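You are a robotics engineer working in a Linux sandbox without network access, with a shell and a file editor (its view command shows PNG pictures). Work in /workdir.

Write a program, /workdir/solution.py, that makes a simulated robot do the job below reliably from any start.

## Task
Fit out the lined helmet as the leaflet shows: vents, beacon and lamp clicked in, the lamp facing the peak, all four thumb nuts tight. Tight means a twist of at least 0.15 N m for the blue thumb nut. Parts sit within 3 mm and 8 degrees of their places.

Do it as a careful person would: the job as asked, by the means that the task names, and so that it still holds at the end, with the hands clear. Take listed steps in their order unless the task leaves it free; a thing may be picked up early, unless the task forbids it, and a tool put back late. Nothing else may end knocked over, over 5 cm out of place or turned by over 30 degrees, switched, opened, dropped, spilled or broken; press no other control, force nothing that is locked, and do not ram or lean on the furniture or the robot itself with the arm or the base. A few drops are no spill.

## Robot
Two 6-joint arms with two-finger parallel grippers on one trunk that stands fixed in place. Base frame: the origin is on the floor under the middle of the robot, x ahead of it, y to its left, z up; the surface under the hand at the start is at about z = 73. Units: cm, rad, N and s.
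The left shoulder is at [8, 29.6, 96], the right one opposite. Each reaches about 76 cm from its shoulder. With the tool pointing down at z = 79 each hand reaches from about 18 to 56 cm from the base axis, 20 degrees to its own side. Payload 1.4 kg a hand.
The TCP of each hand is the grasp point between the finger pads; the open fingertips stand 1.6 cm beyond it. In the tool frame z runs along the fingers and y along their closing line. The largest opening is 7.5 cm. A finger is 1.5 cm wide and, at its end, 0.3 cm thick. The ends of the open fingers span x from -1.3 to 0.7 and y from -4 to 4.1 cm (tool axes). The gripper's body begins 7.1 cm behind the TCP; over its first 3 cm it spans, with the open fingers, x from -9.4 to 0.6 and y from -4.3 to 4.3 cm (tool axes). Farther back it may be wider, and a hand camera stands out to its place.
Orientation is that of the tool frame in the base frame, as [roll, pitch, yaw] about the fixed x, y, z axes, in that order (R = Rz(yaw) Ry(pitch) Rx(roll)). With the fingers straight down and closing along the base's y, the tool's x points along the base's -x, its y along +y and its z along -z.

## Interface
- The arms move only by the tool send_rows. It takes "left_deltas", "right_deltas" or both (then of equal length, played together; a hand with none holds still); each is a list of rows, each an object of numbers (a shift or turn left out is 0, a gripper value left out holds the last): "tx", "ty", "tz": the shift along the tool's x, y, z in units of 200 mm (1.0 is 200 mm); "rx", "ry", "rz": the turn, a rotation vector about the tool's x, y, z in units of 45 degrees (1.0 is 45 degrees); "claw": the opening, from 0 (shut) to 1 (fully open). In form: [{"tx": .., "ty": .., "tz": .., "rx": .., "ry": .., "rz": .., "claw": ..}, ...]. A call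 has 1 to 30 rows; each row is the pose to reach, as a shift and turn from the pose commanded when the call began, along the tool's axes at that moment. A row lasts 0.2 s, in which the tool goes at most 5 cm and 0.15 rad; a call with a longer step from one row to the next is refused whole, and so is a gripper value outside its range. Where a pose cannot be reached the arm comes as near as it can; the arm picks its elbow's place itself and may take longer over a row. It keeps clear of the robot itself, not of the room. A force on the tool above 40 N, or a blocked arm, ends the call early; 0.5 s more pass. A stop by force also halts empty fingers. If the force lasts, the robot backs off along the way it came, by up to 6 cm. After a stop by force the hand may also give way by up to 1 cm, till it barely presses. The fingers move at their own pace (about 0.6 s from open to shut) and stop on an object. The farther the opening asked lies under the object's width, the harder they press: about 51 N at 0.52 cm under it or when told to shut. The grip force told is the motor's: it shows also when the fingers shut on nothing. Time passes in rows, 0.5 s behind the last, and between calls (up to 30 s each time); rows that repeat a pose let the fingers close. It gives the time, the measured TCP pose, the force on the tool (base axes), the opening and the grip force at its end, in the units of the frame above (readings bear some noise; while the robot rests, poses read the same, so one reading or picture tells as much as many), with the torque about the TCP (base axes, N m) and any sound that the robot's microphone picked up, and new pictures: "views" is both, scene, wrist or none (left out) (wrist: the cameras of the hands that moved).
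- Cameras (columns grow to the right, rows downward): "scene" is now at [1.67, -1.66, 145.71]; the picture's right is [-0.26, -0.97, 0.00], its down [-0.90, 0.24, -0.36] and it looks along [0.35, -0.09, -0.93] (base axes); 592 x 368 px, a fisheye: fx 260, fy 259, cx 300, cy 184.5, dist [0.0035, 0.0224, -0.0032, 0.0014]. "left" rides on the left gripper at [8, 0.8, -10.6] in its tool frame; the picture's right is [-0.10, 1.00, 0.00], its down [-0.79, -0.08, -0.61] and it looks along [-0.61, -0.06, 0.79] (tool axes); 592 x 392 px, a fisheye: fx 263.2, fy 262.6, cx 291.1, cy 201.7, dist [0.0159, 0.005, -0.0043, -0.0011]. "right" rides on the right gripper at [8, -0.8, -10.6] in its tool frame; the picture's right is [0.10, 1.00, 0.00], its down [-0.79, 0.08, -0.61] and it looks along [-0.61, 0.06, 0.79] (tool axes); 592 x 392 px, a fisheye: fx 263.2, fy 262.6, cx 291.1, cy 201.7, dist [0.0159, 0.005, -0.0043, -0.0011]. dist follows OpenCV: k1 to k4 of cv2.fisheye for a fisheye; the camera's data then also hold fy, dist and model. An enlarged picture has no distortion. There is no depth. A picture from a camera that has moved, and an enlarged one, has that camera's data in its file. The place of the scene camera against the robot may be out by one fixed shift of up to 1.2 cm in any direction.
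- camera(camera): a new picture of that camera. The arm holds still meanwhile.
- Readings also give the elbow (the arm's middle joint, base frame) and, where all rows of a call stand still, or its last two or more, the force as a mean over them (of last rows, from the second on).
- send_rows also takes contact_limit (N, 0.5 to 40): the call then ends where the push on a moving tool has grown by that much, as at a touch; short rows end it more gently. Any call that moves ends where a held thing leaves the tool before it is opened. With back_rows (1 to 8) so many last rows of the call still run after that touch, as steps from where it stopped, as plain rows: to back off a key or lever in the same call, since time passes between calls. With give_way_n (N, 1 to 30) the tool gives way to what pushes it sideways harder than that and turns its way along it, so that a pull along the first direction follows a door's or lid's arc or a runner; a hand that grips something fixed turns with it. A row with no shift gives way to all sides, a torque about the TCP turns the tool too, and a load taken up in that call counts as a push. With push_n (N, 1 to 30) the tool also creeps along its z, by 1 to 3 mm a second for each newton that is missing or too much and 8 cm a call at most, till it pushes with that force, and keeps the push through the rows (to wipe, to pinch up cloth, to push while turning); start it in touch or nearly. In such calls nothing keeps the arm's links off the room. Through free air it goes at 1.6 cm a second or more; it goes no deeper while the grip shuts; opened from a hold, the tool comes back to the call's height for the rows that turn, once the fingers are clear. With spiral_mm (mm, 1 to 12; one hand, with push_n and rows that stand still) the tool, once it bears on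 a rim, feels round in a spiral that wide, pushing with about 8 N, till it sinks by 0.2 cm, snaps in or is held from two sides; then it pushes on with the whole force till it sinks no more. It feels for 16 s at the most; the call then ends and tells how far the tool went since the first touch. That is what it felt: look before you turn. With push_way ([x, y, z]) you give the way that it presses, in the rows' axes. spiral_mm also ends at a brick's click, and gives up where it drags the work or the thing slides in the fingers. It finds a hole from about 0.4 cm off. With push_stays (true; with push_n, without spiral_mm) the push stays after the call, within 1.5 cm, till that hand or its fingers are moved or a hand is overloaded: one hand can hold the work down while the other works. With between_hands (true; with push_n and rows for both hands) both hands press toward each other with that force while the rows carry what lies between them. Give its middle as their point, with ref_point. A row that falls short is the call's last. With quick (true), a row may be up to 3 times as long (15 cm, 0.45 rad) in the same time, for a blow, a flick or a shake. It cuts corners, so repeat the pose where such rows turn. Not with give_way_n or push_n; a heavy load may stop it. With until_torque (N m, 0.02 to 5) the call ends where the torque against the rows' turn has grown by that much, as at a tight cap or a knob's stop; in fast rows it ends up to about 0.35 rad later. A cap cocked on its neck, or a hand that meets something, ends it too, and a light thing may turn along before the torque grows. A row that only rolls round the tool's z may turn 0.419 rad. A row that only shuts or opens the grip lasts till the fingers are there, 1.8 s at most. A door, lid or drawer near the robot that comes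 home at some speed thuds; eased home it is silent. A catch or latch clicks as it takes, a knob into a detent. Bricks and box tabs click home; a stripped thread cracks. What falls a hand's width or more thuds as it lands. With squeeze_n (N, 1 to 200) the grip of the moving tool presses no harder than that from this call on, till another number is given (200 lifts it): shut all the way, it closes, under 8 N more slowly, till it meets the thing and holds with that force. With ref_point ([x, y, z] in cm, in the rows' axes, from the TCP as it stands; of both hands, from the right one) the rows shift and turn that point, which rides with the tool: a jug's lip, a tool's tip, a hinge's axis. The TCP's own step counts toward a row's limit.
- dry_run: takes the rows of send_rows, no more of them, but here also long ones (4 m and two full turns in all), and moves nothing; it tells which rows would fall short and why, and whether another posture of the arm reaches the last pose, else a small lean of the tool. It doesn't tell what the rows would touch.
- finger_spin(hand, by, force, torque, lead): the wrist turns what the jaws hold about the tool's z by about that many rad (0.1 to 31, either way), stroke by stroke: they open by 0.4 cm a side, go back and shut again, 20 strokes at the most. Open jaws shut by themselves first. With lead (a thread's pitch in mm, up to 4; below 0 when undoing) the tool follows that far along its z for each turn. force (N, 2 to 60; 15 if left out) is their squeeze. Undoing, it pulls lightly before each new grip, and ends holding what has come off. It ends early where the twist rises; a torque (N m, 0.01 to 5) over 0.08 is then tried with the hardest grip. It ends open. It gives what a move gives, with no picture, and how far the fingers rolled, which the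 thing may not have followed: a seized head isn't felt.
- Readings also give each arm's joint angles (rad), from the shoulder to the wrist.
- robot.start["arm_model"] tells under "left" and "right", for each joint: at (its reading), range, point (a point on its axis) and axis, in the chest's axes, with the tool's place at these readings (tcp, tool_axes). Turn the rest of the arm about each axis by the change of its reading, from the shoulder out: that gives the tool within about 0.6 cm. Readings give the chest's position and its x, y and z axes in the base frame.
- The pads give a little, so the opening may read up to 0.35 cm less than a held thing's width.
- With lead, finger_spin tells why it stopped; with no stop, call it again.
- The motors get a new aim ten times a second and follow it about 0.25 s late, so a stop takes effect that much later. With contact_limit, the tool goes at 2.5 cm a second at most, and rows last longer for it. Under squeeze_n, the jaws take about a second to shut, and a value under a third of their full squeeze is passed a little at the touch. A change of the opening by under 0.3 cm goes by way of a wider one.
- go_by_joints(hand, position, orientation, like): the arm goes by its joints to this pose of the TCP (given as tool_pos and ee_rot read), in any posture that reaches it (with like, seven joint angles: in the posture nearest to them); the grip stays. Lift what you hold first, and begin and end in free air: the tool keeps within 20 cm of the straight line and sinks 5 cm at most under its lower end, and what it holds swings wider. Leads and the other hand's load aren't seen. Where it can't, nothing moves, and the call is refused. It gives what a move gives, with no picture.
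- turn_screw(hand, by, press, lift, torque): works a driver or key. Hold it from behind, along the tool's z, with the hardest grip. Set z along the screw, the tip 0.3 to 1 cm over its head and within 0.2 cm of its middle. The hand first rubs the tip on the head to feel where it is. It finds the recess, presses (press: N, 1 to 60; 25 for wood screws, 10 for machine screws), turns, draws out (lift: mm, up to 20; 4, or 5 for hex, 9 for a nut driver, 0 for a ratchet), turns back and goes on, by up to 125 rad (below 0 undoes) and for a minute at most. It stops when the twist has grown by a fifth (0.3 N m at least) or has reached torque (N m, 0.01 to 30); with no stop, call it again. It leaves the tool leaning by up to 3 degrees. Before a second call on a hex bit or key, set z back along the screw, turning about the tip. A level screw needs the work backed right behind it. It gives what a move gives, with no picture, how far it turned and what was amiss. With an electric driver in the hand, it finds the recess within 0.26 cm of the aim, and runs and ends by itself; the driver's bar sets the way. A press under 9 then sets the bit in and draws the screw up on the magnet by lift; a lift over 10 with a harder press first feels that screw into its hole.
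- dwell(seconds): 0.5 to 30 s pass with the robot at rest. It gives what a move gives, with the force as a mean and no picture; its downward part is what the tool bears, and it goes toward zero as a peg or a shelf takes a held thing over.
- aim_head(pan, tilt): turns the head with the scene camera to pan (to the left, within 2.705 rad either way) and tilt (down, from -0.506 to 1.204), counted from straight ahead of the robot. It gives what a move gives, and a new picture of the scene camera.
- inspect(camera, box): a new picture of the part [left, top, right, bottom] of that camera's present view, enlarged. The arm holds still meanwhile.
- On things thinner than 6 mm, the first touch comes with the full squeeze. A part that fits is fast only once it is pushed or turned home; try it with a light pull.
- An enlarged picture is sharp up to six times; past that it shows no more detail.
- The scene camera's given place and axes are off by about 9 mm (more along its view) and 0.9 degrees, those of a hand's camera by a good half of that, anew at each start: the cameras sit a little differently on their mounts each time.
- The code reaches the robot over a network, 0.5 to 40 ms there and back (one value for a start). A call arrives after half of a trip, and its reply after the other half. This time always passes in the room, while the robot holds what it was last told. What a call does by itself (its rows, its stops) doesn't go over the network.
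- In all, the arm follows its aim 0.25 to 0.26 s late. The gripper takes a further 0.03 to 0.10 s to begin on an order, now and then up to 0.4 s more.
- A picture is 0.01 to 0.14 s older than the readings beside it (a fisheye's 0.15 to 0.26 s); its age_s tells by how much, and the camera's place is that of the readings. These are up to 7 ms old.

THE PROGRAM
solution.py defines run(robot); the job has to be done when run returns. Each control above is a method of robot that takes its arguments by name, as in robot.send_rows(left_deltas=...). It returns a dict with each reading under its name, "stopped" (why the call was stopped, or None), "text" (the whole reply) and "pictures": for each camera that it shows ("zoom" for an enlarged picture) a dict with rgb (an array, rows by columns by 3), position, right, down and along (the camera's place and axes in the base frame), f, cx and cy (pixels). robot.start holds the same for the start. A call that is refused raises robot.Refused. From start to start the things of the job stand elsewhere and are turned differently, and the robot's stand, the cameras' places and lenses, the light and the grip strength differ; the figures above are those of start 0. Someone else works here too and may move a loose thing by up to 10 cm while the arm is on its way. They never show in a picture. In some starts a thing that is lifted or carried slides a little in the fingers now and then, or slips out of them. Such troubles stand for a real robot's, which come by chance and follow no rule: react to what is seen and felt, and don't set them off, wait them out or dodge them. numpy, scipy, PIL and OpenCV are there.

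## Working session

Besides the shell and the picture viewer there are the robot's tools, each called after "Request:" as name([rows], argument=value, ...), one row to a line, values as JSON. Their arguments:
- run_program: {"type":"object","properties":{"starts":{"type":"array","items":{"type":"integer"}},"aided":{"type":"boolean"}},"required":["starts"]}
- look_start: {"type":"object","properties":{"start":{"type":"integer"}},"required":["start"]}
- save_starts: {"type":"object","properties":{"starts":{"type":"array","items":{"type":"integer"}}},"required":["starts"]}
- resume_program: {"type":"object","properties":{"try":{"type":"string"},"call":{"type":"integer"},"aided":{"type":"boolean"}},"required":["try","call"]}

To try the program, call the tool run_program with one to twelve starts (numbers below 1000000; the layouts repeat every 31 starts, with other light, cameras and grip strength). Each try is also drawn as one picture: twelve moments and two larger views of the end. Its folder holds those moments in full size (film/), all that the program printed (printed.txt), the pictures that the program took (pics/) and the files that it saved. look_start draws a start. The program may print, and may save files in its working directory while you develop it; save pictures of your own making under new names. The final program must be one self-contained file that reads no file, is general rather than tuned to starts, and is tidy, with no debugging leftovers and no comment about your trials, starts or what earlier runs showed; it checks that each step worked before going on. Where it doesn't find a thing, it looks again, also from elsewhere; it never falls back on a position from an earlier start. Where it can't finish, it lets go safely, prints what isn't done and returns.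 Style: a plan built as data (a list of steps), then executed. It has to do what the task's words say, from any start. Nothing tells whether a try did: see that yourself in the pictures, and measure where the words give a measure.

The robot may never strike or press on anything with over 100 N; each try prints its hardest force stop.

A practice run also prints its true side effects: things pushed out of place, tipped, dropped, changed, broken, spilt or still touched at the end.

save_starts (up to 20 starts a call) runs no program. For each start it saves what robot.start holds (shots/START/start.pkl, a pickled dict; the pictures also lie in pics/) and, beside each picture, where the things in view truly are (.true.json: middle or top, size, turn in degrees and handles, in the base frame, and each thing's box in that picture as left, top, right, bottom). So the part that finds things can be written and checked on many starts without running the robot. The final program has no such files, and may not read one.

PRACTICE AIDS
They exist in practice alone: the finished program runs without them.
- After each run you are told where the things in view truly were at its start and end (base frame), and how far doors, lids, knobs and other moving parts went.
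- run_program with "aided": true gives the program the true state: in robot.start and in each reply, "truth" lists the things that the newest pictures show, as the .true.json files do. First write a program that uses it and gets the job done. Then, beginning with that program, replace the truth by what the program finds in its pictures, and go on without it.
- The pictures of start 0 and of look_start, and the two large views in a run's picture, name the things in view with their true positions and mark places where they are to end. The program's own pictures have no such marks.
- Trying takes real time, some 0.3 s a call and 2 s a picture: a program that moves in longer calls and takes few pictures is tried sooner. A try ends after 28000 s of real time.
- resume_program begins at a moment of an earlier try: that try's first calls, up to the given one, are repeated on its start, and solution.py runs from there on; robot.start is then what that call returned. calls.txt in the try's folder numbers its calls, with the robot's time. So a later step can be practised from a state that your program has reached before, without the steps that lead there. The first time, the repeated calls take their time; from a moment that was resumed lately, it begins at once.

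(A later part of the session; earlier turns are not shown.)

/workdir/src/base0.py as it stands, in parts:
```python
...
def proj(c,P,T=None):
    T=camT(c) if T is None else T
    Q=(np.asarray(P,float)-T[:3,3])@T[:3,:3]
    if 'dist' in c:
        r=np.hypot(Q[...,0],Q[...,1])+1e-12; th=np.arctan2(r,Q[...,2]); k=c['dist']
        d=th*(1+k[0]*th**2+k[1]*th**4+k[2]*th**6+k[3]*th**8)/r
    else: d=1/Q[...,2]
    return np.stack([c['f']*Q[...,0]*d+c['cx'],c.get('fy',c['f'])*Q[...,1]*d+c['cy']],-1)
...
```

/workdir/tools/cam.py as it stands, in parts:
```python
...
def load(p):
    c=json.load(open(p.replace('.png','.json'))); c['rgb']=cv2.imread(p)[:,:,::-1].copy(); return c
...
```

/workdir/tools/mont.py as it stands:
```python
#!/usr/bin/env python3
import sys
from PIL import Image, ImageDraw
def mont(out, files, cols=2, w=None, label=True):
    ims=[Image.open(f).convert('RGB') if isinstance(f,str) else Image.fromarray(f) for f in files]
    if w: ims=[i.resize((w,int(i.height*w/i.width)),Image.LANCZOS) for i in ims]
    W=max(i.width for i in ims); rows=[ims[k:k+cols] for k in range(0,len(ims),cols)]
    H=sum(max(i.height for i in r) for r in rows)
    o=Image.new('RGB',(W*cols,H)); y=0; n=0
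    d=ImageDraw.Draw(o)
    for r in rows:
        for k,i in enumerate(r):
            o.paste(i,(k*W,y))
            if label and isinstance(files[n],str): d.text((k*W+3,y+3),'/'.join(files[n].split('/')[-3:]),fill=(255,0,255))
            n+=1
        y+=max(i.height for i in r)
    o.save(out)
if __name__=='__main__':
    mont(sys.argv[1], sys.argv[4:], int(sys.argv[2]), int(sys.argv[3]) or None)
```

View /workdir/start0/pics/000_scene.png

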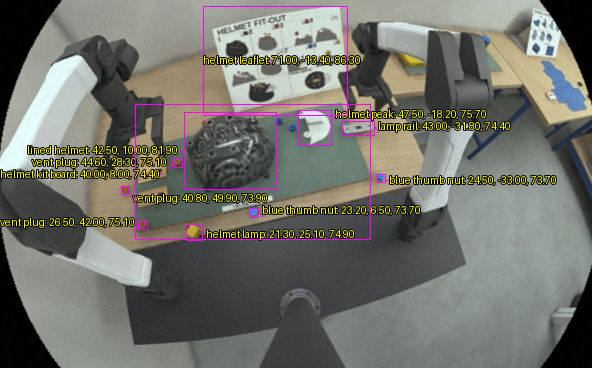

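```bash
cd /workdir && cat solution.py | tail -40; ls shots/0 shots/0/pics; cat shots/0/pics/*scene.true.json | head -c 2500; ls runs/007_start8/pics runs/002_start0/pics
```

```text
def jmove(r,h,T,**kw):
    q0=ik(h,r.cmd[h]); q1=ik(h,T); n=int(np.ceil(np.abs(q1-q0).sum()/.1))+1; Q=np.linspace(q0,q1,n+1)[1:]
    for k in range(0,n,28):
        rows=[]
        for q in list(Q[k:k+28])+[Q[k:k+28][-1]]*2:
            D=inv(r.cmd[h])@fk(h,q); rows.append(dict(zip(('tx','ty','tz','rx','ry','rz'),map(float,np.r_[D[:3,3]/20,logr(D[:3,:3])/(np.pi/4)]))))
        r.cmd[h]=fk(h,q); x=r.call('send_rows',**{h+'_deltas':rows},**(kw if k+28>=n else {}))
        if x['stopped'] or 'out of reach' in x['text']: print('bad move'); r.cmd[h]=r.read(h)
    return x
def run(robot):
    r=R0(robot); TR=truth(robot)
    H=np.array([t['centre'] for t in TR if t['name']=='lined helmet'][0])
    park={'left':pose(down(0,20),[25,33,100]),'right':pose(down(-20,20),[25,-50,100])}
    for h in park: r.move(h,park[h])
    x=r.call('aim_head',pan=0,tilt=1.05)
    for t in TR+[dict(name='b',centre=H+[0,28,-6])]:
        if t['name'] in ('helmet peak','helmet lamp','lamp rail','b','lined helmet'):
            half={'b':50,'lined helmet':55}.get(t['name'],32)
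            u=proj(x['pictures']['scene'],t['centre']); r.call('inspect',camera='scene',box=[int(u[0]-half),int(u[1]-half),int(u[0]+half),int(u[1]+half)]); LOG[-1][1]['thing']=t
    for dy in (28,-30):
        u=proj(x['pictures']['scene'],H+[0,dy,-8]); half=90; r.call('inspect',camera='scene',box=[int(u[0]-half),int(u[1]-half),int(u[0]+half),int(u[1]+half)])
    rng=np.random.default_rng(0)
    def tour(h,t,n,half):
        tgt=np.array(t['centre']); cand=[]
        for k in range(4000):
            R=down(rng.uniform(-180,180),rng.uniform(-40,35),rng.uniform(-30,30))
            p=tgt-R@[1,0,5.5 if half<70 else 10]; T=pose(R,p); q=ik(h,T); U=T.copy(); U[2,3]=max(U[2,3],89)
            P=np.array([(T@[x,y,z,1])[:3] for x,z in ((10,-9),(-9.4,-7),(0,1.6),(-9,-25)) for y in (-5,5)])
            if q is None or ik(h,U) is None or P[:,2].min()<79.5 or P[:,0].min()<19 or P[:,1].max()>H[1]+45 or P[:,0].max()>H[0]+16 or (((P-[H[0],H[1],74])/[15,18,19])**2).sum(1).min()<1: continue
            v=(T@[8,0,-10.6,1])[:3]-tgt; cand.append((v/np.linalg.norm(v),q[5],T,U))
        ch=[max(cand,key=lambda a:a[0][2])]
        while len(ch)<n: ch.append(min(cand,key=lambda a:max(a[0]@b[0] for b in ch)))
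        for _,_,T,U in sorted(ch,key=lambda a:a[1]):
            jmove(r,h,U); x=jmove(r,h,T,views='wrist')
            zoom(r,h,tgt,half); LOG[-1][1]['thing']=t
            jmove(r,h,U)
    for t in TR:
        n=t['name']; h='left' if t['centre'][1]>H[1] else 'right'
        if n in('helmet lamp','helmet peak'): tour(h,t,5,55 if n=='helmet lamp' else 110)
    save()
shots/0:
pics
start.pkl

shots/0/pics:
000_left.json
000_left.png
000_left.true.json
000_right.json
000_right.png
000_right.true.json
000_scene.json
000_scene.png
000_scene.true.json
{"time_s": 0.0, "things": [{"name": "lamp rail", "centre": [43.0, -31.8, 74.4], "size": [11.2, 3.2, 0.9], "yaw": -87.0, "tilt": 9, "foot_top_z": [73.0, 75.7], "box": [342, 121, 374, 135]}, {"name": "helmet peak", "centre": [47.5, -18.2, 75.7], "size": [9.6, 14.4, 3.0], "yaw": -90.0, "tilt": 0, "foot_top_z": [74.2, 77.2], "box": [298, 110, 331, 145]}, {"name": "vent plug", "centre": [26.5, 42.0, 75.1], "size": [2.6, 2.6, 1.9], "yaw": -21.0, "tilt": 0, "foot_top_z": [74.2, 76.1], "box": [139, 220, 147, 229]}, {"name": "vent plug", "centre": [40.8, 49.9, 73.9], "size": [2.6, 2.6, 1.9], "yaw": 13.0, "tilt": 0, "foot_top_z": [73.0, 74.9], "box": [121, 186, 129, 194]}, {"name": "vent plug", "centre": [44.6, 28.3, 75.1], "size": [2.6, 2.6, 1.9], "yaw": 101.0, "tilt": 0, "foot_top_z": [74.2, 76.1], "box": [173, 159, 182, 167]}, {"name": "vent plug", "centre": [52.8, 48.2, 73.9], "size": [2.6, 2.6, 1.9], "yaw": -101.0, "tilt": 0, "foot_top_z": [73.0, 74.9]}, {"name": "red beacon", "centre": [57.3, 17.6, 74.7], "size": [2.8, 2.8, 3.4], "yaw": 63.0, "tilt": 0, "foot_top_z": [73.0, 76.4]}, {"name": "blue thumb nut", "centre": [24.5, -33.0, 73.7], "size": [2.2, 2.2, 1.5], "yaw": -163.0, "tilt": 0, "foot_top_z": [73.0, 74.5], "box": [377, 174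, 385, 182]}, {"name": "blue thumb nut", "centre": [47.3, -10.7, 74.9], "size": [2.2, 2.2, 1.5], "yaw": -177.0, "tilt": 0, "foot_top_z": [74.2, 75.7]}, {"name": "blue thumb nut", "centre": [23.2, 6.5, 73.7], "size": [2.2, 2.2, 1.5], "yaw": -170.0, "tilt": 0, "foot_top_z": [73.0, 74.5], "box": [250, 208, 258, 217]}, {"name": "blue thumb nut", "centre": [51.0, -7.0, 74.9], "size": [2.2, 2.2, 1.5], "yaw": -106.0, "tilt": 0, "foot_top_z": [74.2, 75.7]}, {"name": "helmet lamp", "centre": [21.3, 25.1, 74.9], "size": [3.9, 3.4, 3.8], "yaw": -119.0, "tilt": 90, "foot_top_z": [73.0, 76.9], "box": [186, 224, 202, 240]}, {"name": "lined helmet", "centre": [42.5, 10.0, 81.9], "size": [27.0, 21.6, 15.4], "yaw": -90.0, "tilt": 0, "foot_top_z": [74.2, 89.6], "box": [184, 112, 276, 189]}, {"name": "helmet kit board", "centre": [40.0, 8.0, 74.4], "size": [76.0, 30.0, 2.8], "yaw": -90.0, "tilt": 0, "foot_top_z": [73.0, 75.8], "box": [135, 104, 370, 239]}, {"name": "helmet leaflet", "centre": [71.0, -13.4, 86.3], "size": [42.0, 19.3, 26.5], "yaw": -87.0, "tilt": 0, "foot_top_z": [73.0, 99.5], "box": [203, 6, 347, 115]}]}runs/002_start0/pics:
000_left.json
000_left.png
000_right.json
000_right.png
000_scene.json
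000_scene.png
001_zoom.json
001_zoom.png
002_zoom.json
002_zoom.png
003_zoom.json
003_zoom.png
004_zoom.json
004_zoom.png
005_zoom.json
005_zoom.png
006_zoom.json
006_zoom.png
007_zoom.json
007_zoom.png
008_zoom.json
008_zoom.png
009_zoom.json
009_zoom.png
010_zoom.json
010_zoom.png
011_zoom.json
011_zoom.png
012_zoom.json
012_zoom.png
013_zoom.json
013_zoom.png

runs/007_start8/pics:
000_left.json
000_left.png
000_right.json
000_right.png
000_scene.json
000_scene.png
003_scene.json
003_scene.png
004_zoom.json
004_zoom.png
005_zoom.json
005_zoom.png
006_zoom.json
006_zoom.png
007_zoom.json
007_zoom.png
008_zoom.json
008_zoom.png
009_zoom.json
009_zoom.png
010_zoom.json
010_zoom.png
014_right.json
014_right.png
015_zoom.json
015_zoom.png
021_right.json
021_right.png
022_zoom.json
022_zoom.png
027_right.json
027_right.png
028_zoom.json
028_zoom.png
034_right.json
034_right.png
036_zoom.json
036_zoom.png
040_right.json
040_right.png
041_zoom.json
041_zoom.png
046_left.json
046_left.png
048_zoom.json
048_zoom.png
052_left.json
052_left.png
053_zoom.json
053_zoom.png
057_left.json
057_left.png
058_zoom.json
058_zoom.png
063_left.json
063_left.png
065_zoom.json
065_zoom.png
068_left.json
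068_left.png
070_zoom.json
070_zoom.png
```

```bash
cd /workdir && python3 tools/mont.py tmp/a.png 4 480 runs/007_start8/pics/0{04,05,06,07,08,09,10,15,22,28,36,41}_zoom.png && python3 tools/mont.py tmp/b.png 4 480 runs/007_start8/pics/0{48,53,58,65,70}_zoom.png runs/002_start0/pics/00{2,3,4}_zoom.png
```

```text
(no output)
```

View /workdir/tmp/a.png

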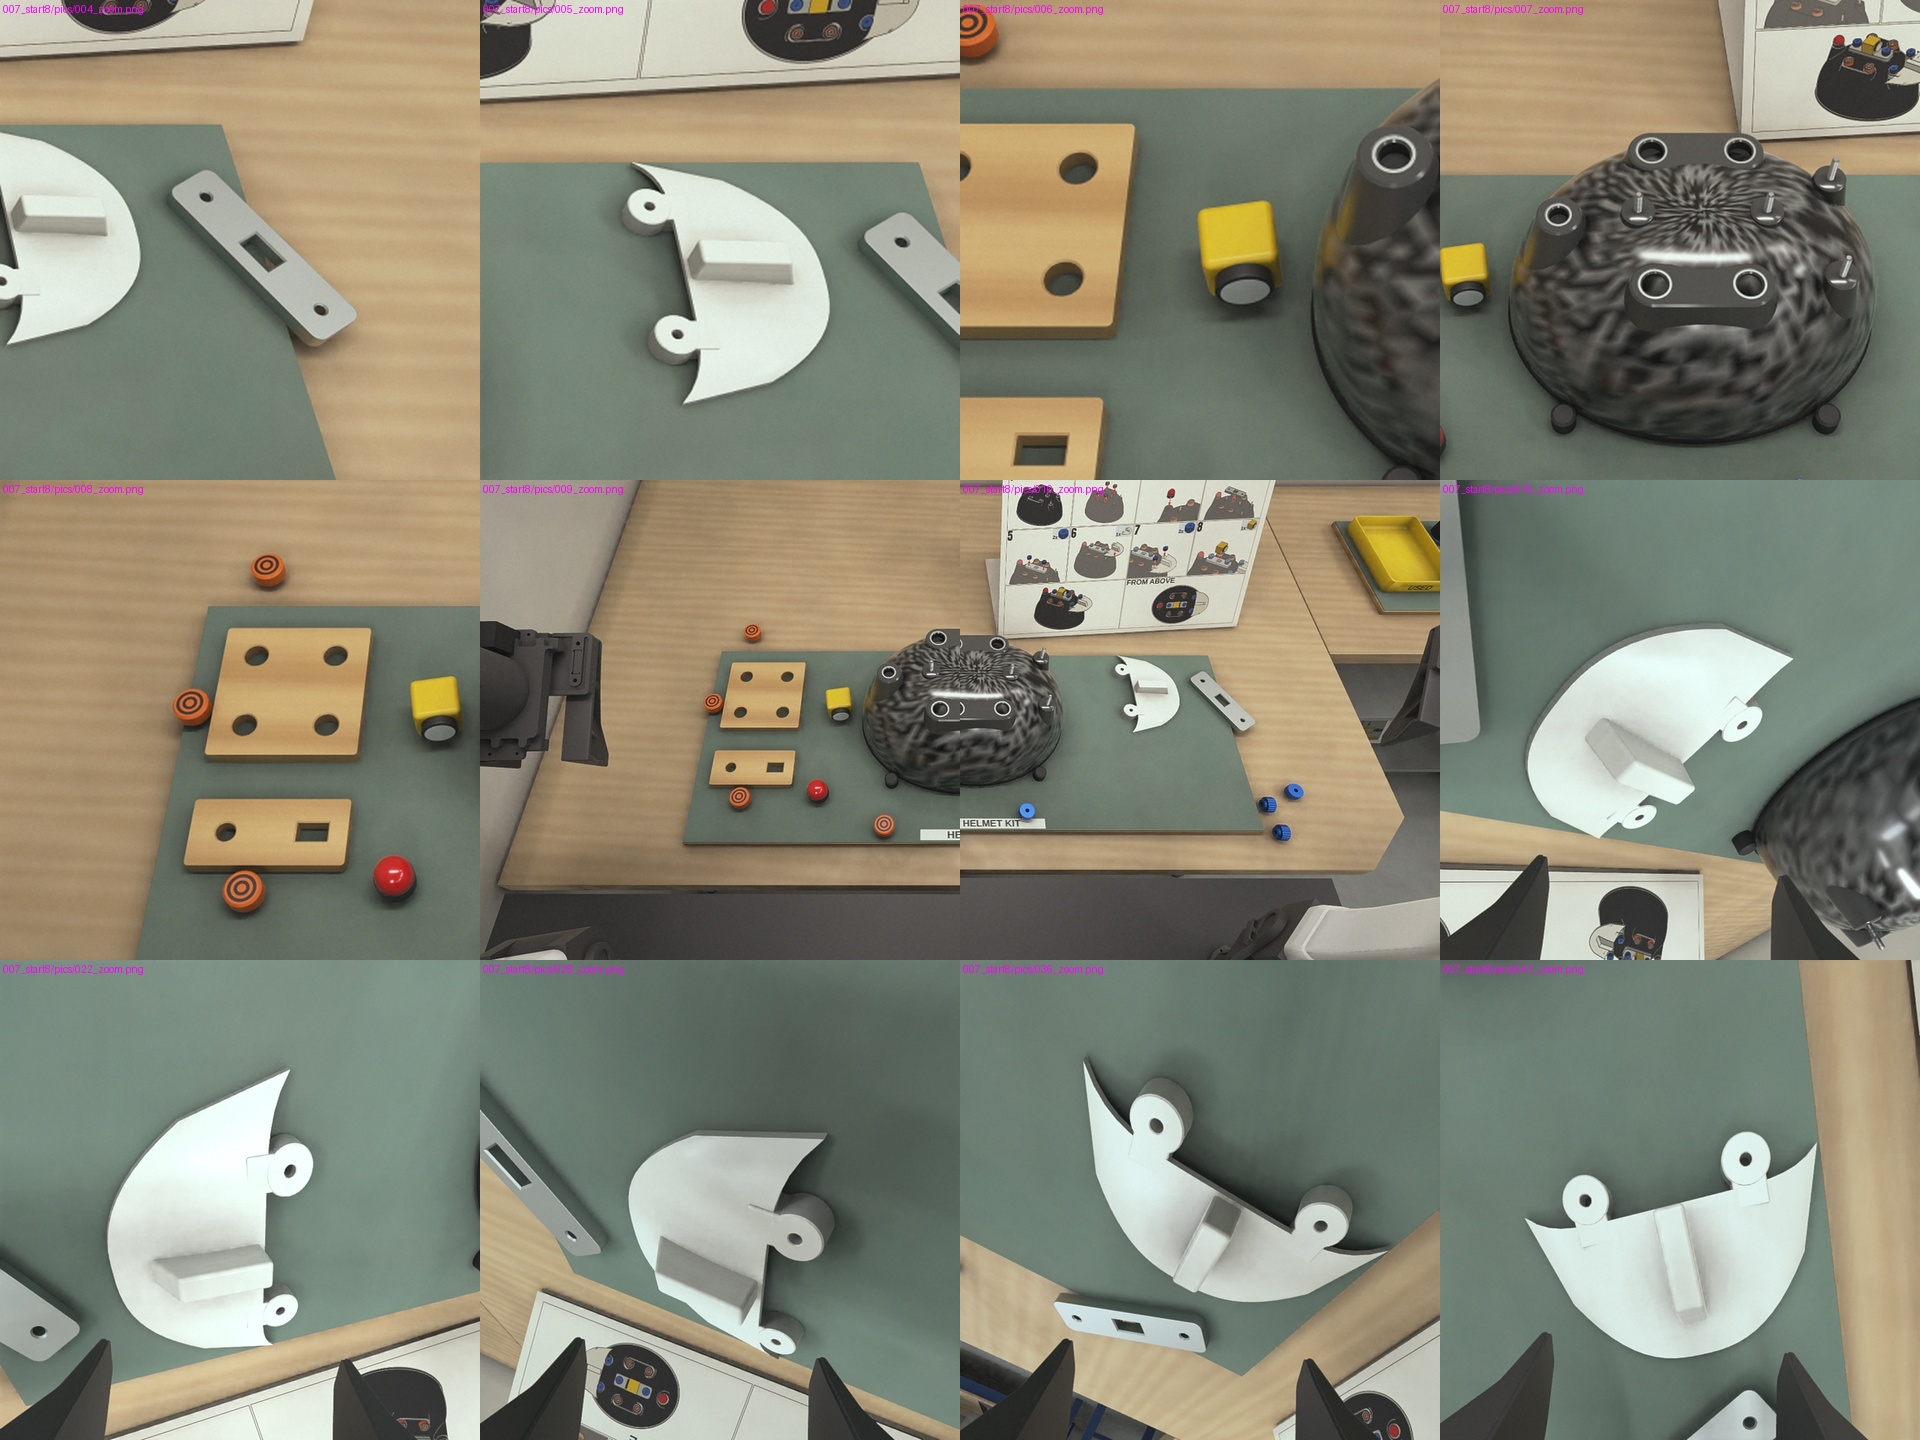

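View /workdir/tmp/b.png

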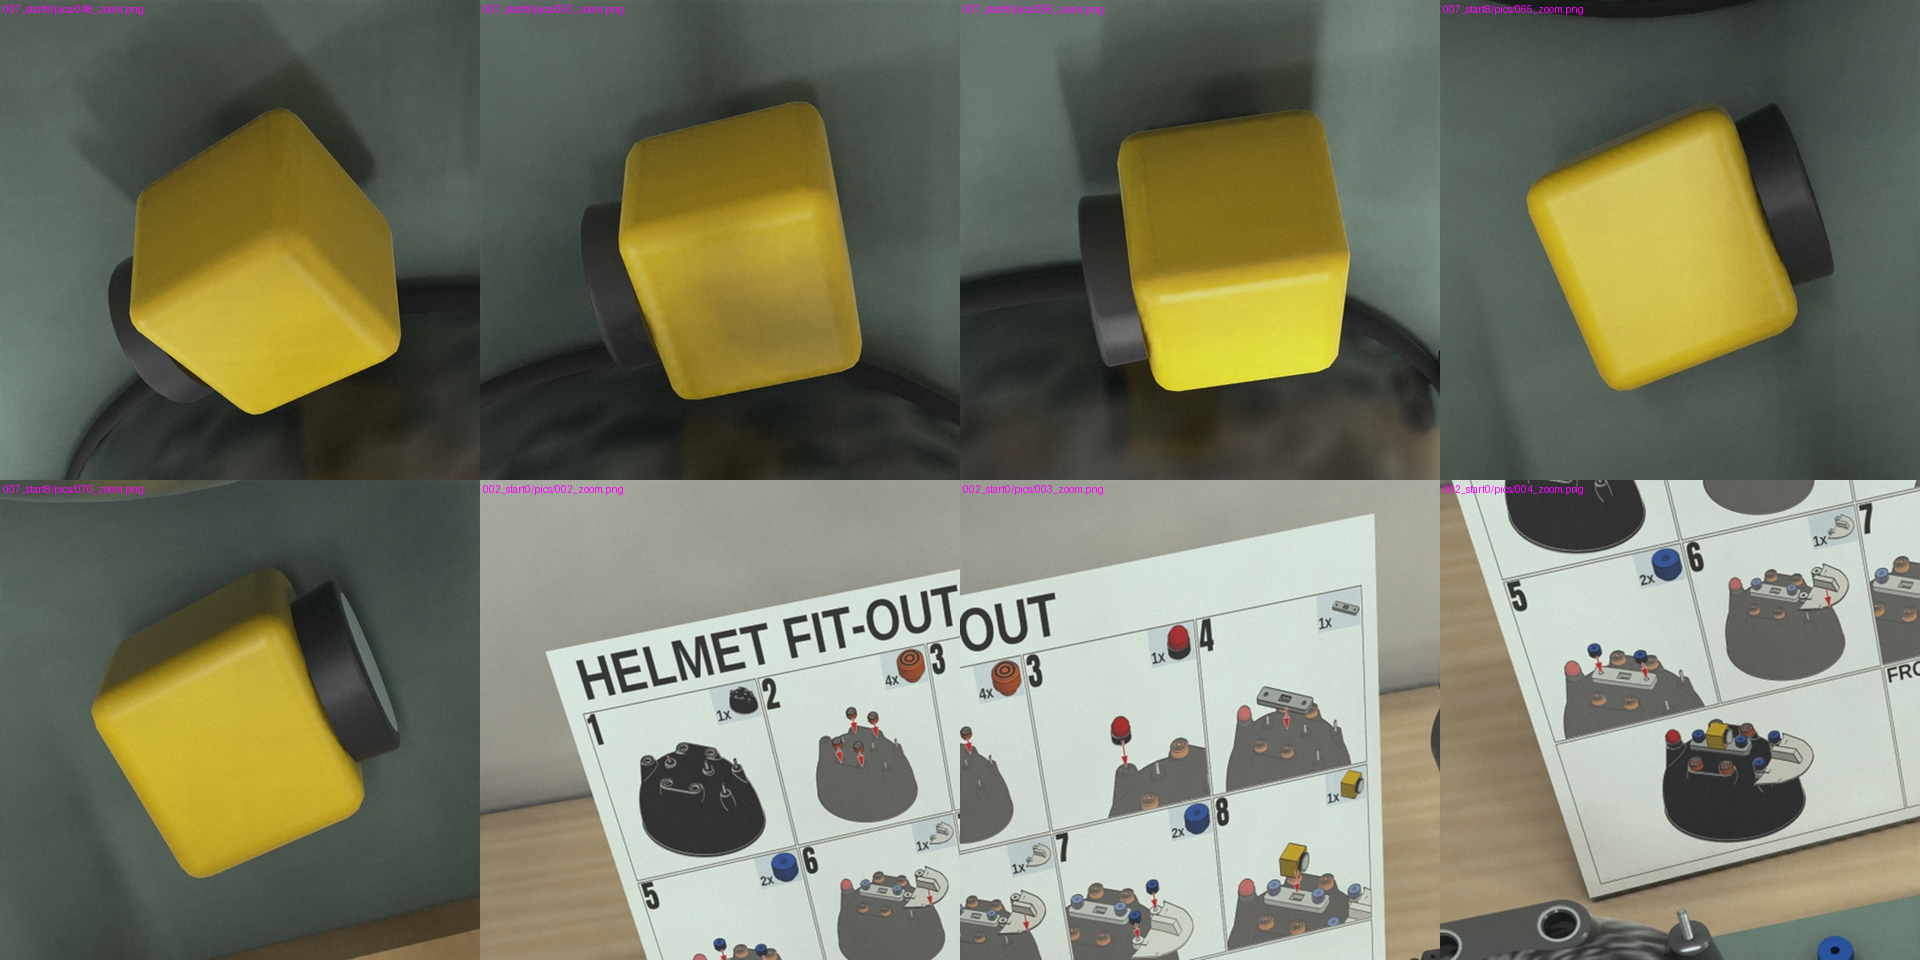

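```bash
cd /workdir && cat > tools/lay.py <<'E'
import json,glob
S={'vent plug':'V','red beacon':'B','blue thumb nut':'N','helmet lamp':'L','lamp rail':'R','helmet peak':'P','lined helmet':'H'}
for s in range(16):
    T={}
    for f in glob.glob(f'shots/{s}/pics/*.true.json'):
        for t in json.load(open(f))['things']: T[(t['name'],tuple(t['centre']))]=t
    o=[]
    for k in 'HVBLNRP':
        for t in T.values():
            if S.get(t['name'])==k: o.append(f"{k}{t['centre'][0]:.0f},{t['centre'][1]:.0f}"+(f"t{t['tilt']}" if t['tilt']>2 else '')+(f"y{t['yaw']:.0f}" if k in 'LP' else ''))
    print(s,' '.join(o))
E
python3 tools/lay.py; python3 - <<'E'
import sys; sys.path.insert(0,'tools')
from data import *
W=pickle.load(open('tmp/kin.pkl','rb'))
ims=[]
for P in ([37.5,4.2,88.7],[37.5+3.7,-8.7,88]):
    X=[]
    for c in W:
        u=proj(c,P,c['T']); v=c['T'][:3,3]-P; d=np.linalg.norm(v)
        if (u>50).all() and (u<540).all(): X.append((v[2]/d,c,u,c['f']/((P-c['T'][:3,3])@c['T'][:3,2])))
    X.sort(key=lambda a:a[0]); print(len(X))
    for e,c,u,s in X[:4]+X[-2:]:
        im=cv2.imread(c['file'])[:,:,::-1]; k=64/s
        ims.append(cv2.warpAffine(im,np.array([[k,0,160-k*u[0]],[0,k,160-k*u[1]]]),(320,320),flags=cv2.INTER_CUBIC))
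mont('tmp/a.png',ims,6)
E
```

```text
0 H42,10 V26,42 V41,50 V45,28 V53,48 B57,18 L21,25t90y-119 N24,-33 N47,-11 N23,6 N51,-7 R43,-32t9 P48,-18y-90
1 H52,-5 V35,20 V69,7 V49,33 B49,27t42 L50,13y164 N32,-44 N38,-9 N32,-9 N34,-33 R44,-53 P60,-34y-169
2 H48,-5 V55,33 V64,-1 V64,17 V64,29t180 B34,21t90 L32,7y8 N26,-37 N32,-25 N31,-16 R38,-45 P50,-38y-178
3 H48,0 V34,27 V27,4t180 V37,21t54 B36,38 L30,22y-171 N28,-2 N27,-33 N44,-41t90 R33,-15 P52,-28y-90
4 H48,5 V46,43 V32,11 V39,41 V31,29 B41,22 L33,21y-46 N46,-34 N42,-36 N34,-6 N33,-40 R28,-14t14 P39,-20y-6
5 H48,10 V44,38 V30,30 V44,27 V27,15 B33,22 L60,45y23 N32,-26 N46,-8 N28,-21 N53,-8 R39,-38 P52,-18y-90
6 H42,-5 V39,26t54 V53,31 V32,26t15 V25,-6 B58,17 L30,34y-57 N42,-40 N30,-27 N37,-28 N24,-22t48 R44,-31 P30,-50y52
7 H48,5 V63,36 V30,17 V39,42t90 B54,46t100 L35,32y10 N32,-30 N40,-12 N29,-36 N40,-22 R52,-41 P52,-20y162
8 H42,-5 V31,24 V27,5 V45,30 V58,27 B31,14 L44,12y-171 N28,-12 N25,-47t90 N31,-51 N29,-46t90 R46,-44 P48,-33y-90
9 H52,5 V45,26t54 V36,30 V44,41 B73,38t90 L32,17y-15 N38,-7 N33,-33 N46,-33 N36,-37 R54,-35t15 P55,-21y-46
10 H42,-5 V44,33 V55,29 V28,8 V29,27 B30,34t90 L52,14y-12 N25,-46 N46,-43 N32,-46 N35,-25 R22,-13 P47,-32y157
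11 V45,40 V70,19t180 V70,33t90 V49,24 B51,39 L40,24y74 N44,-18 N36,-18 N39,-12 R44,-41t11 P57,-36y-13
12 H38,-10 V52,21 V51,-16 V21,10 V52,1 B66,14t158 L20,15y-69 N18,-42 N36,-49 N19,-53 N21,-27 R32,-39 P43,-37y-167
13 H38,10 V24,34 V22,39 V45,28 V37,30 B21,45 L53,42y-86 N17,3 N17,-28 N21,-18 N37,-32 R26,-29 P44,-10y-93
14 H58,-10 V69,20 V55,13t90 V74,-1 V50,8 B54,25 L36,-7t90y-87 N46,-39 N48,-48 N42,-24 N61,-46 R39,-44t14 P62,-38y-90
15 H38,0 V23,26 V27,40 V23,35 B36,38 L31,20y88 N24,-10 N42,-22 N37,-24 N23,-16 R32,-42t9 P43,-35y-158
56
49
```

View /workdir/tmp/a.png

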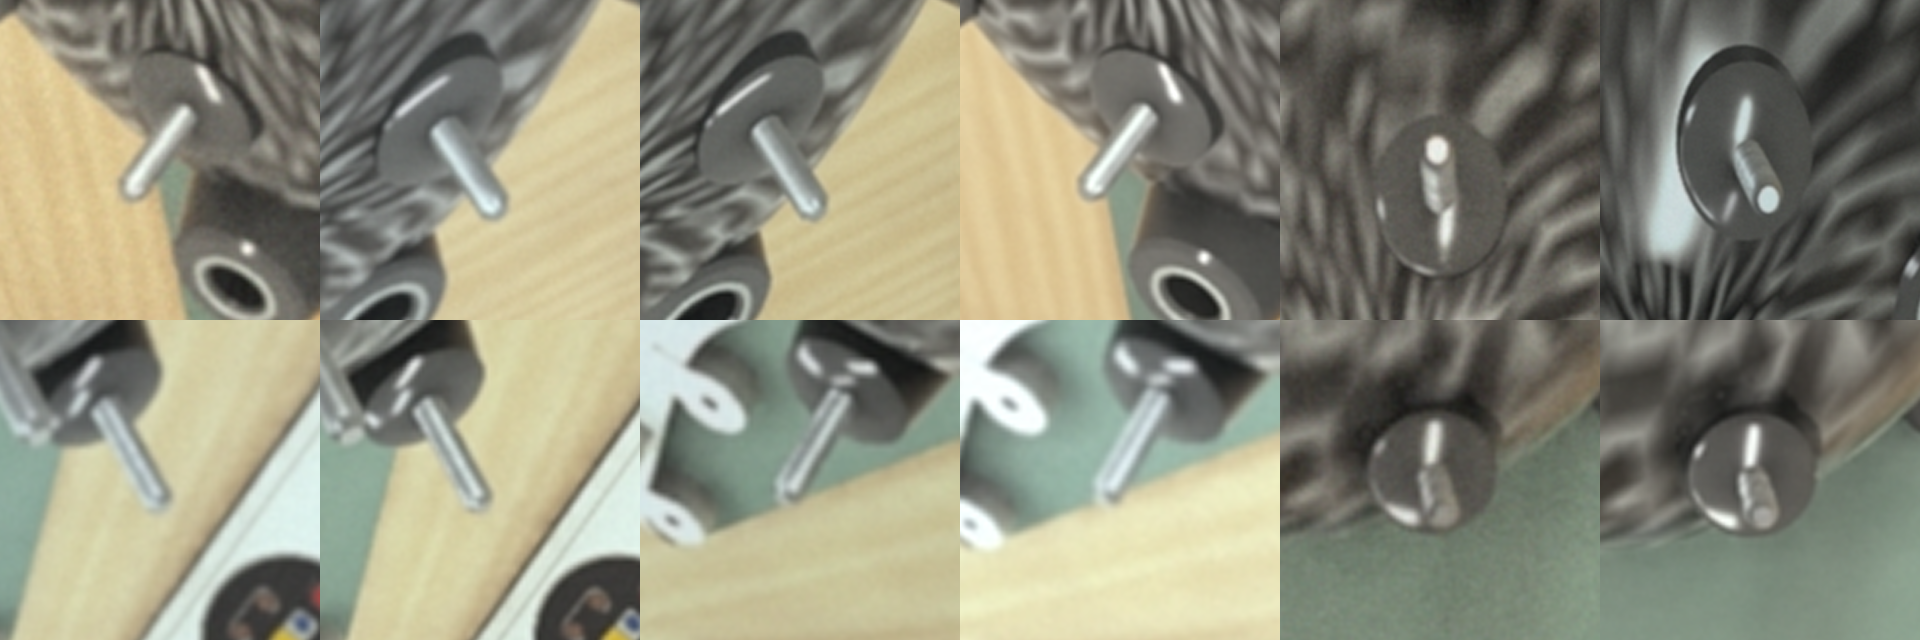

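```bash
cd /workdir && cat > tools/slice.py <<'E'
from data import *
W=pickle.load(open('tmp/kin.pkl','rb'))
for c in W: c['rgb']=cv2.imread(c['file'])[:,:,::-1].copy()
def sl(o,a,b,n=320,s=64,V=W):
    i,j=np.meshgrid((np.arange(n)-n/2)/s,(np.arange(n)-n/2)/s); P=np.array(o)+i[...,None]*a+j[...,None]*b
    A=0;N=0
    for c in V:
        u=proj(c,P,c['T']).astype('f4'); ok=((u>0)&(u<591)).all(-1)[...,None]
        A=A+cv2.remap(c['rgb'],u[...,0],u[...,1],cv2.INTER_LINEAR)*ok*1.; N=N+ok
    im=A/np.maximum(N,1); im=((im-np.percentile(im,.5))/(np.percentile(im,99.9)-np.percentile(im,.5))).clip(0,1)**.8*255; im=im.astype('u1')
    im[n//2%(s//2)::s//2,::4]=(255,0,255); im[::4,n//2%(s//2)::s//2]=(255,0,255); im[n//2,::2]=im[::2,n//2]=(0,255,0); return im
if __name__=='__main__':
    X,Y,Z=np.eye(3); ims=[]
    for p,z0,z1 in (([37.5,4.2],87.5,89.6),([37.5,-4.2],87.5,89.6),([41.2,-8.7],86.3,88.4),([33.8,-8.7],86.3,88.4)):
        ims+=[sl(p+[z1],X,-Y),sl(p+[z1-.3],X,-Y),sl(p+[z0],X,-Y),sl(p+[z0+.3],X,-Y),sl(p+[88],X,-Z),sl(p+[88],Y,-Z)]
    mont('tmp/a.png',ims,6)
E
python3 tools/slice.py
```

```text
(no output)
```

View /workdir/tmp/a.png

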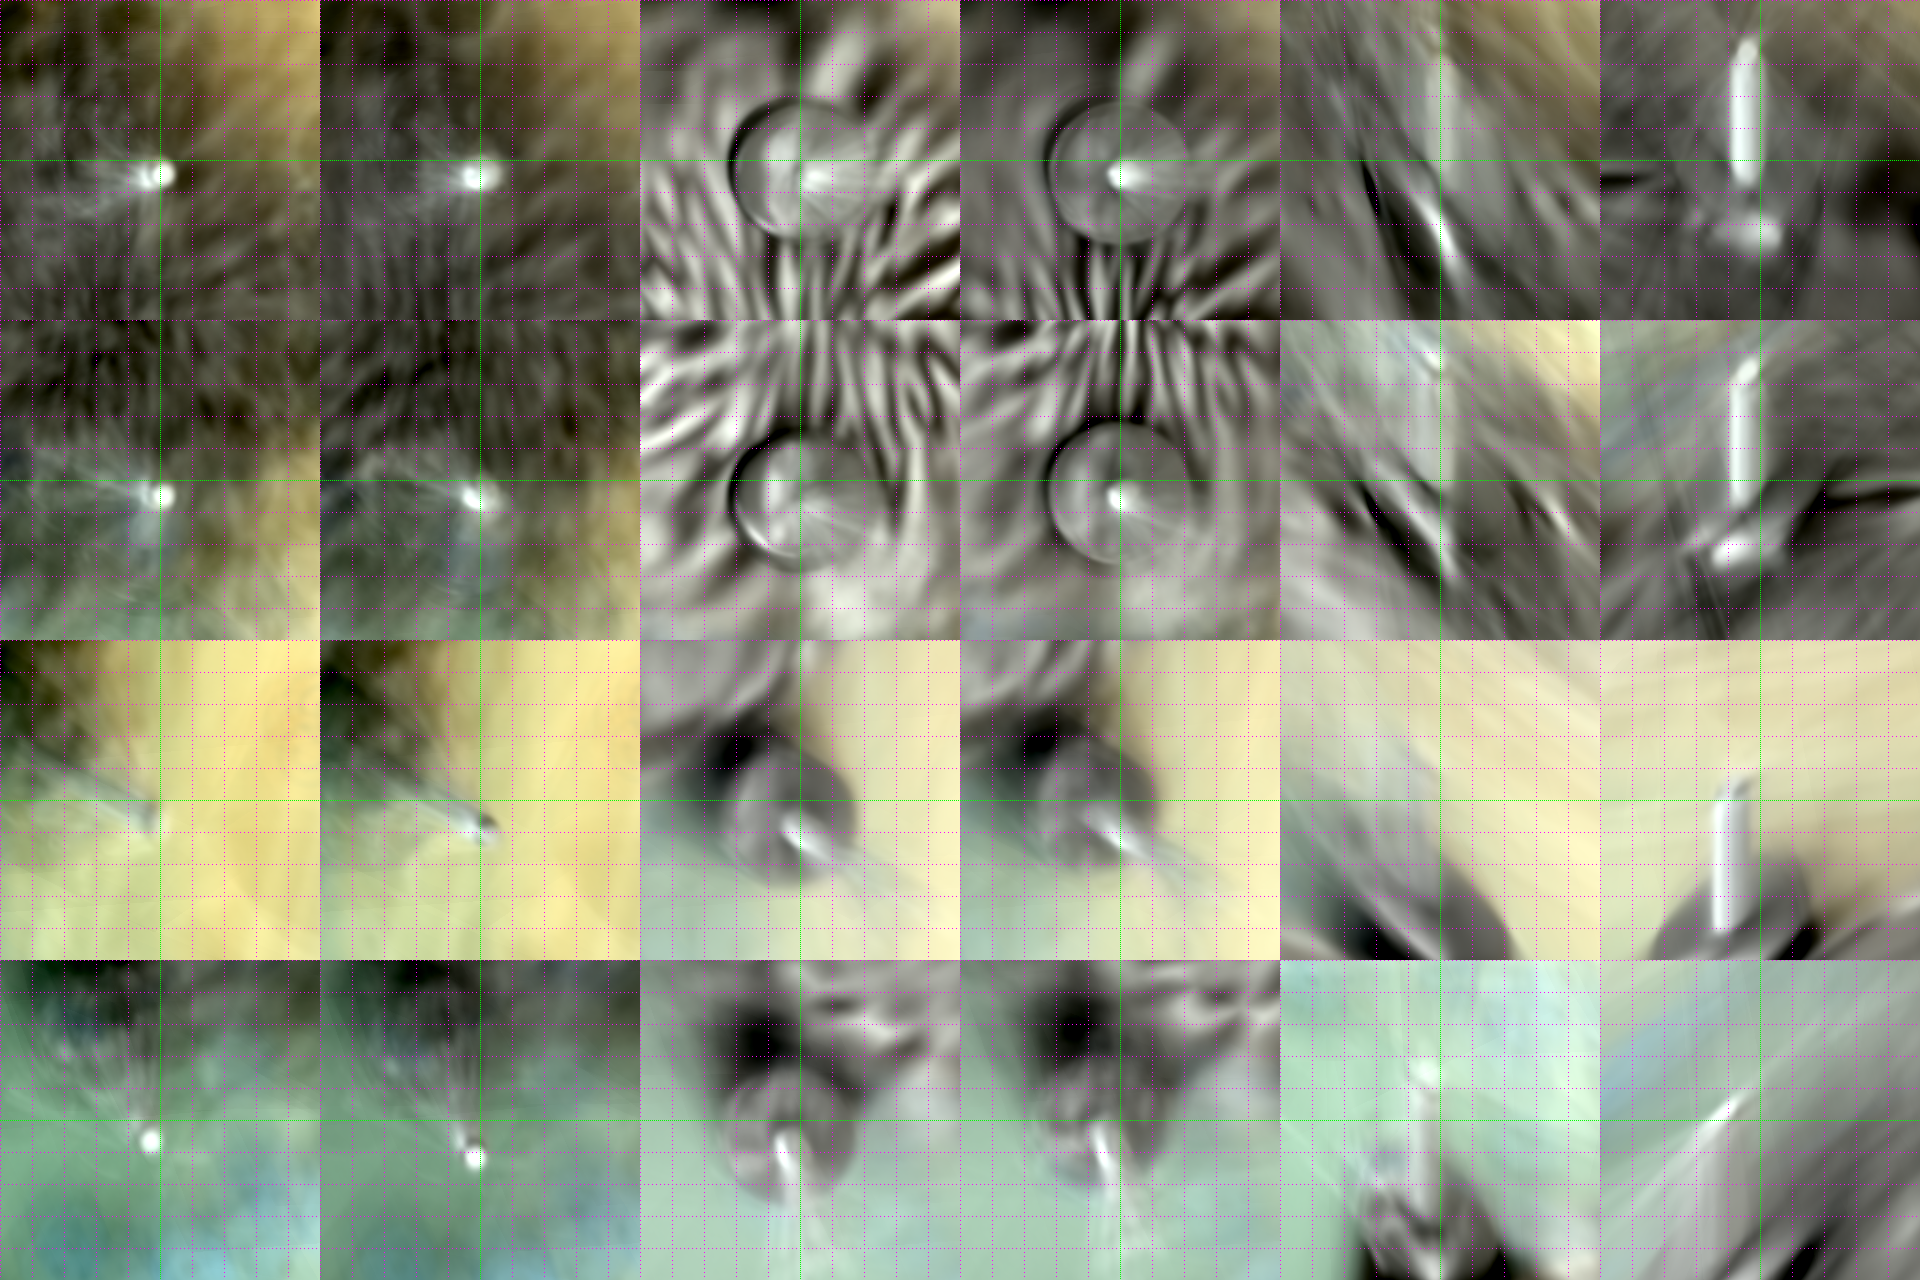

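```bash
cd /workdir && cat > tools/stud.py <<'E'
from slice import *
from scipy.optimize import minimize
for c in W: c['g']=cv2.GaussianBlur(c['rgb'].astype('f4'),(0,0),.7)
def edge(c,P,N):
    u=proj(c,P,c['T']); d=proj(c,P+.01*N,c['T'])-u; d/=np.linalg.norm(d,axis=1)[:,None]
    if (u<3).any() or (u>588).any(): return 0
    f=lambda p:np.stack([map_coordinates(c['g'][...,k],p[:,::-1].T,order=1) for k in range(3)],1)
    return np.sqrt(np.linalg.norm(f(u+.7*d)-f(u-.7*d),axis=1)).mean()
def side(x,z0,z1):
    s=0
    for c in W:
        v=np.r_[x[:2]-c['T'][:2,3],0]; n=np.cross(v,[0,0,1]); n/=np.linalg.norm(n); z=np.linspace(z0,z1,8); P=np.c_[z*0+x[0],z*0+x[1],z]
        s+=edge(c,np.r_[P+x[2]*n,P-x[2]*n],n)
    return -s
def disc(p,z,r):
    a=np.arange(24)*np.pi/12; N=np.c_[np.cos(a),np.sin(a),0*a]; return -sum(edge(c,np.r_[p,z]+r*N,N) for c in W)
X,Y,Z=np.eye(3); ims=[]
for p,z0,z1 in (([37.5,4],87.7,89.6),([37.5,-4.4],87.7,89.6),([41.3,-9.2],86,88.1),([33.7,-9.1],86,88.3)):
    x0=np.r_[p,.25]; r=minimize(side,x0,(z0+.4,z1-.4),method='Nelder-Mead',options=dict(initial_simplex=np.r_[[x0],x0+np.eye(3)*.05],xatol=.003,fatol=1)); x=r.x
    b=min((disc(x[:2],z,q),z,q) for z in np.arange(z0-.3,z0+.4,.05) for q in (.95,1,1.05,1.1,1.15,1.2))
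    t=min((disc(x[:2],z,q),z,q) for z in np.arange(z1-.4,z1+.4,.05) for q in (.15,.18))
    print(x-[37.5,0,0],np.round(b[1:],2),np.round(t[1:],2))
    ims+=[sl(np.r_[x[:2],t[1]],X,-Y),sl(np.r_[x[:2],b[1]],X,-Y),sl(np.r_[x[:2],88],Y if p[0]>35 else X,-Z)]
mont('tmp/a.png',ims,6)
E
python3 tools/stud.py
```

```text
[-0.003  4.01   0.247] [87.75  1.1 ] [89.7   0.15]
[ 0.    -4.397  0.252] [87.8  1.1] [89.7   0.15]
[ 3.789 -9.195  0.247] [85.95  1.1 ] [88.2   0.15]
[-3.803 -9.195  0.249] [85.95  1.1 ] [88.2   0.15]
```

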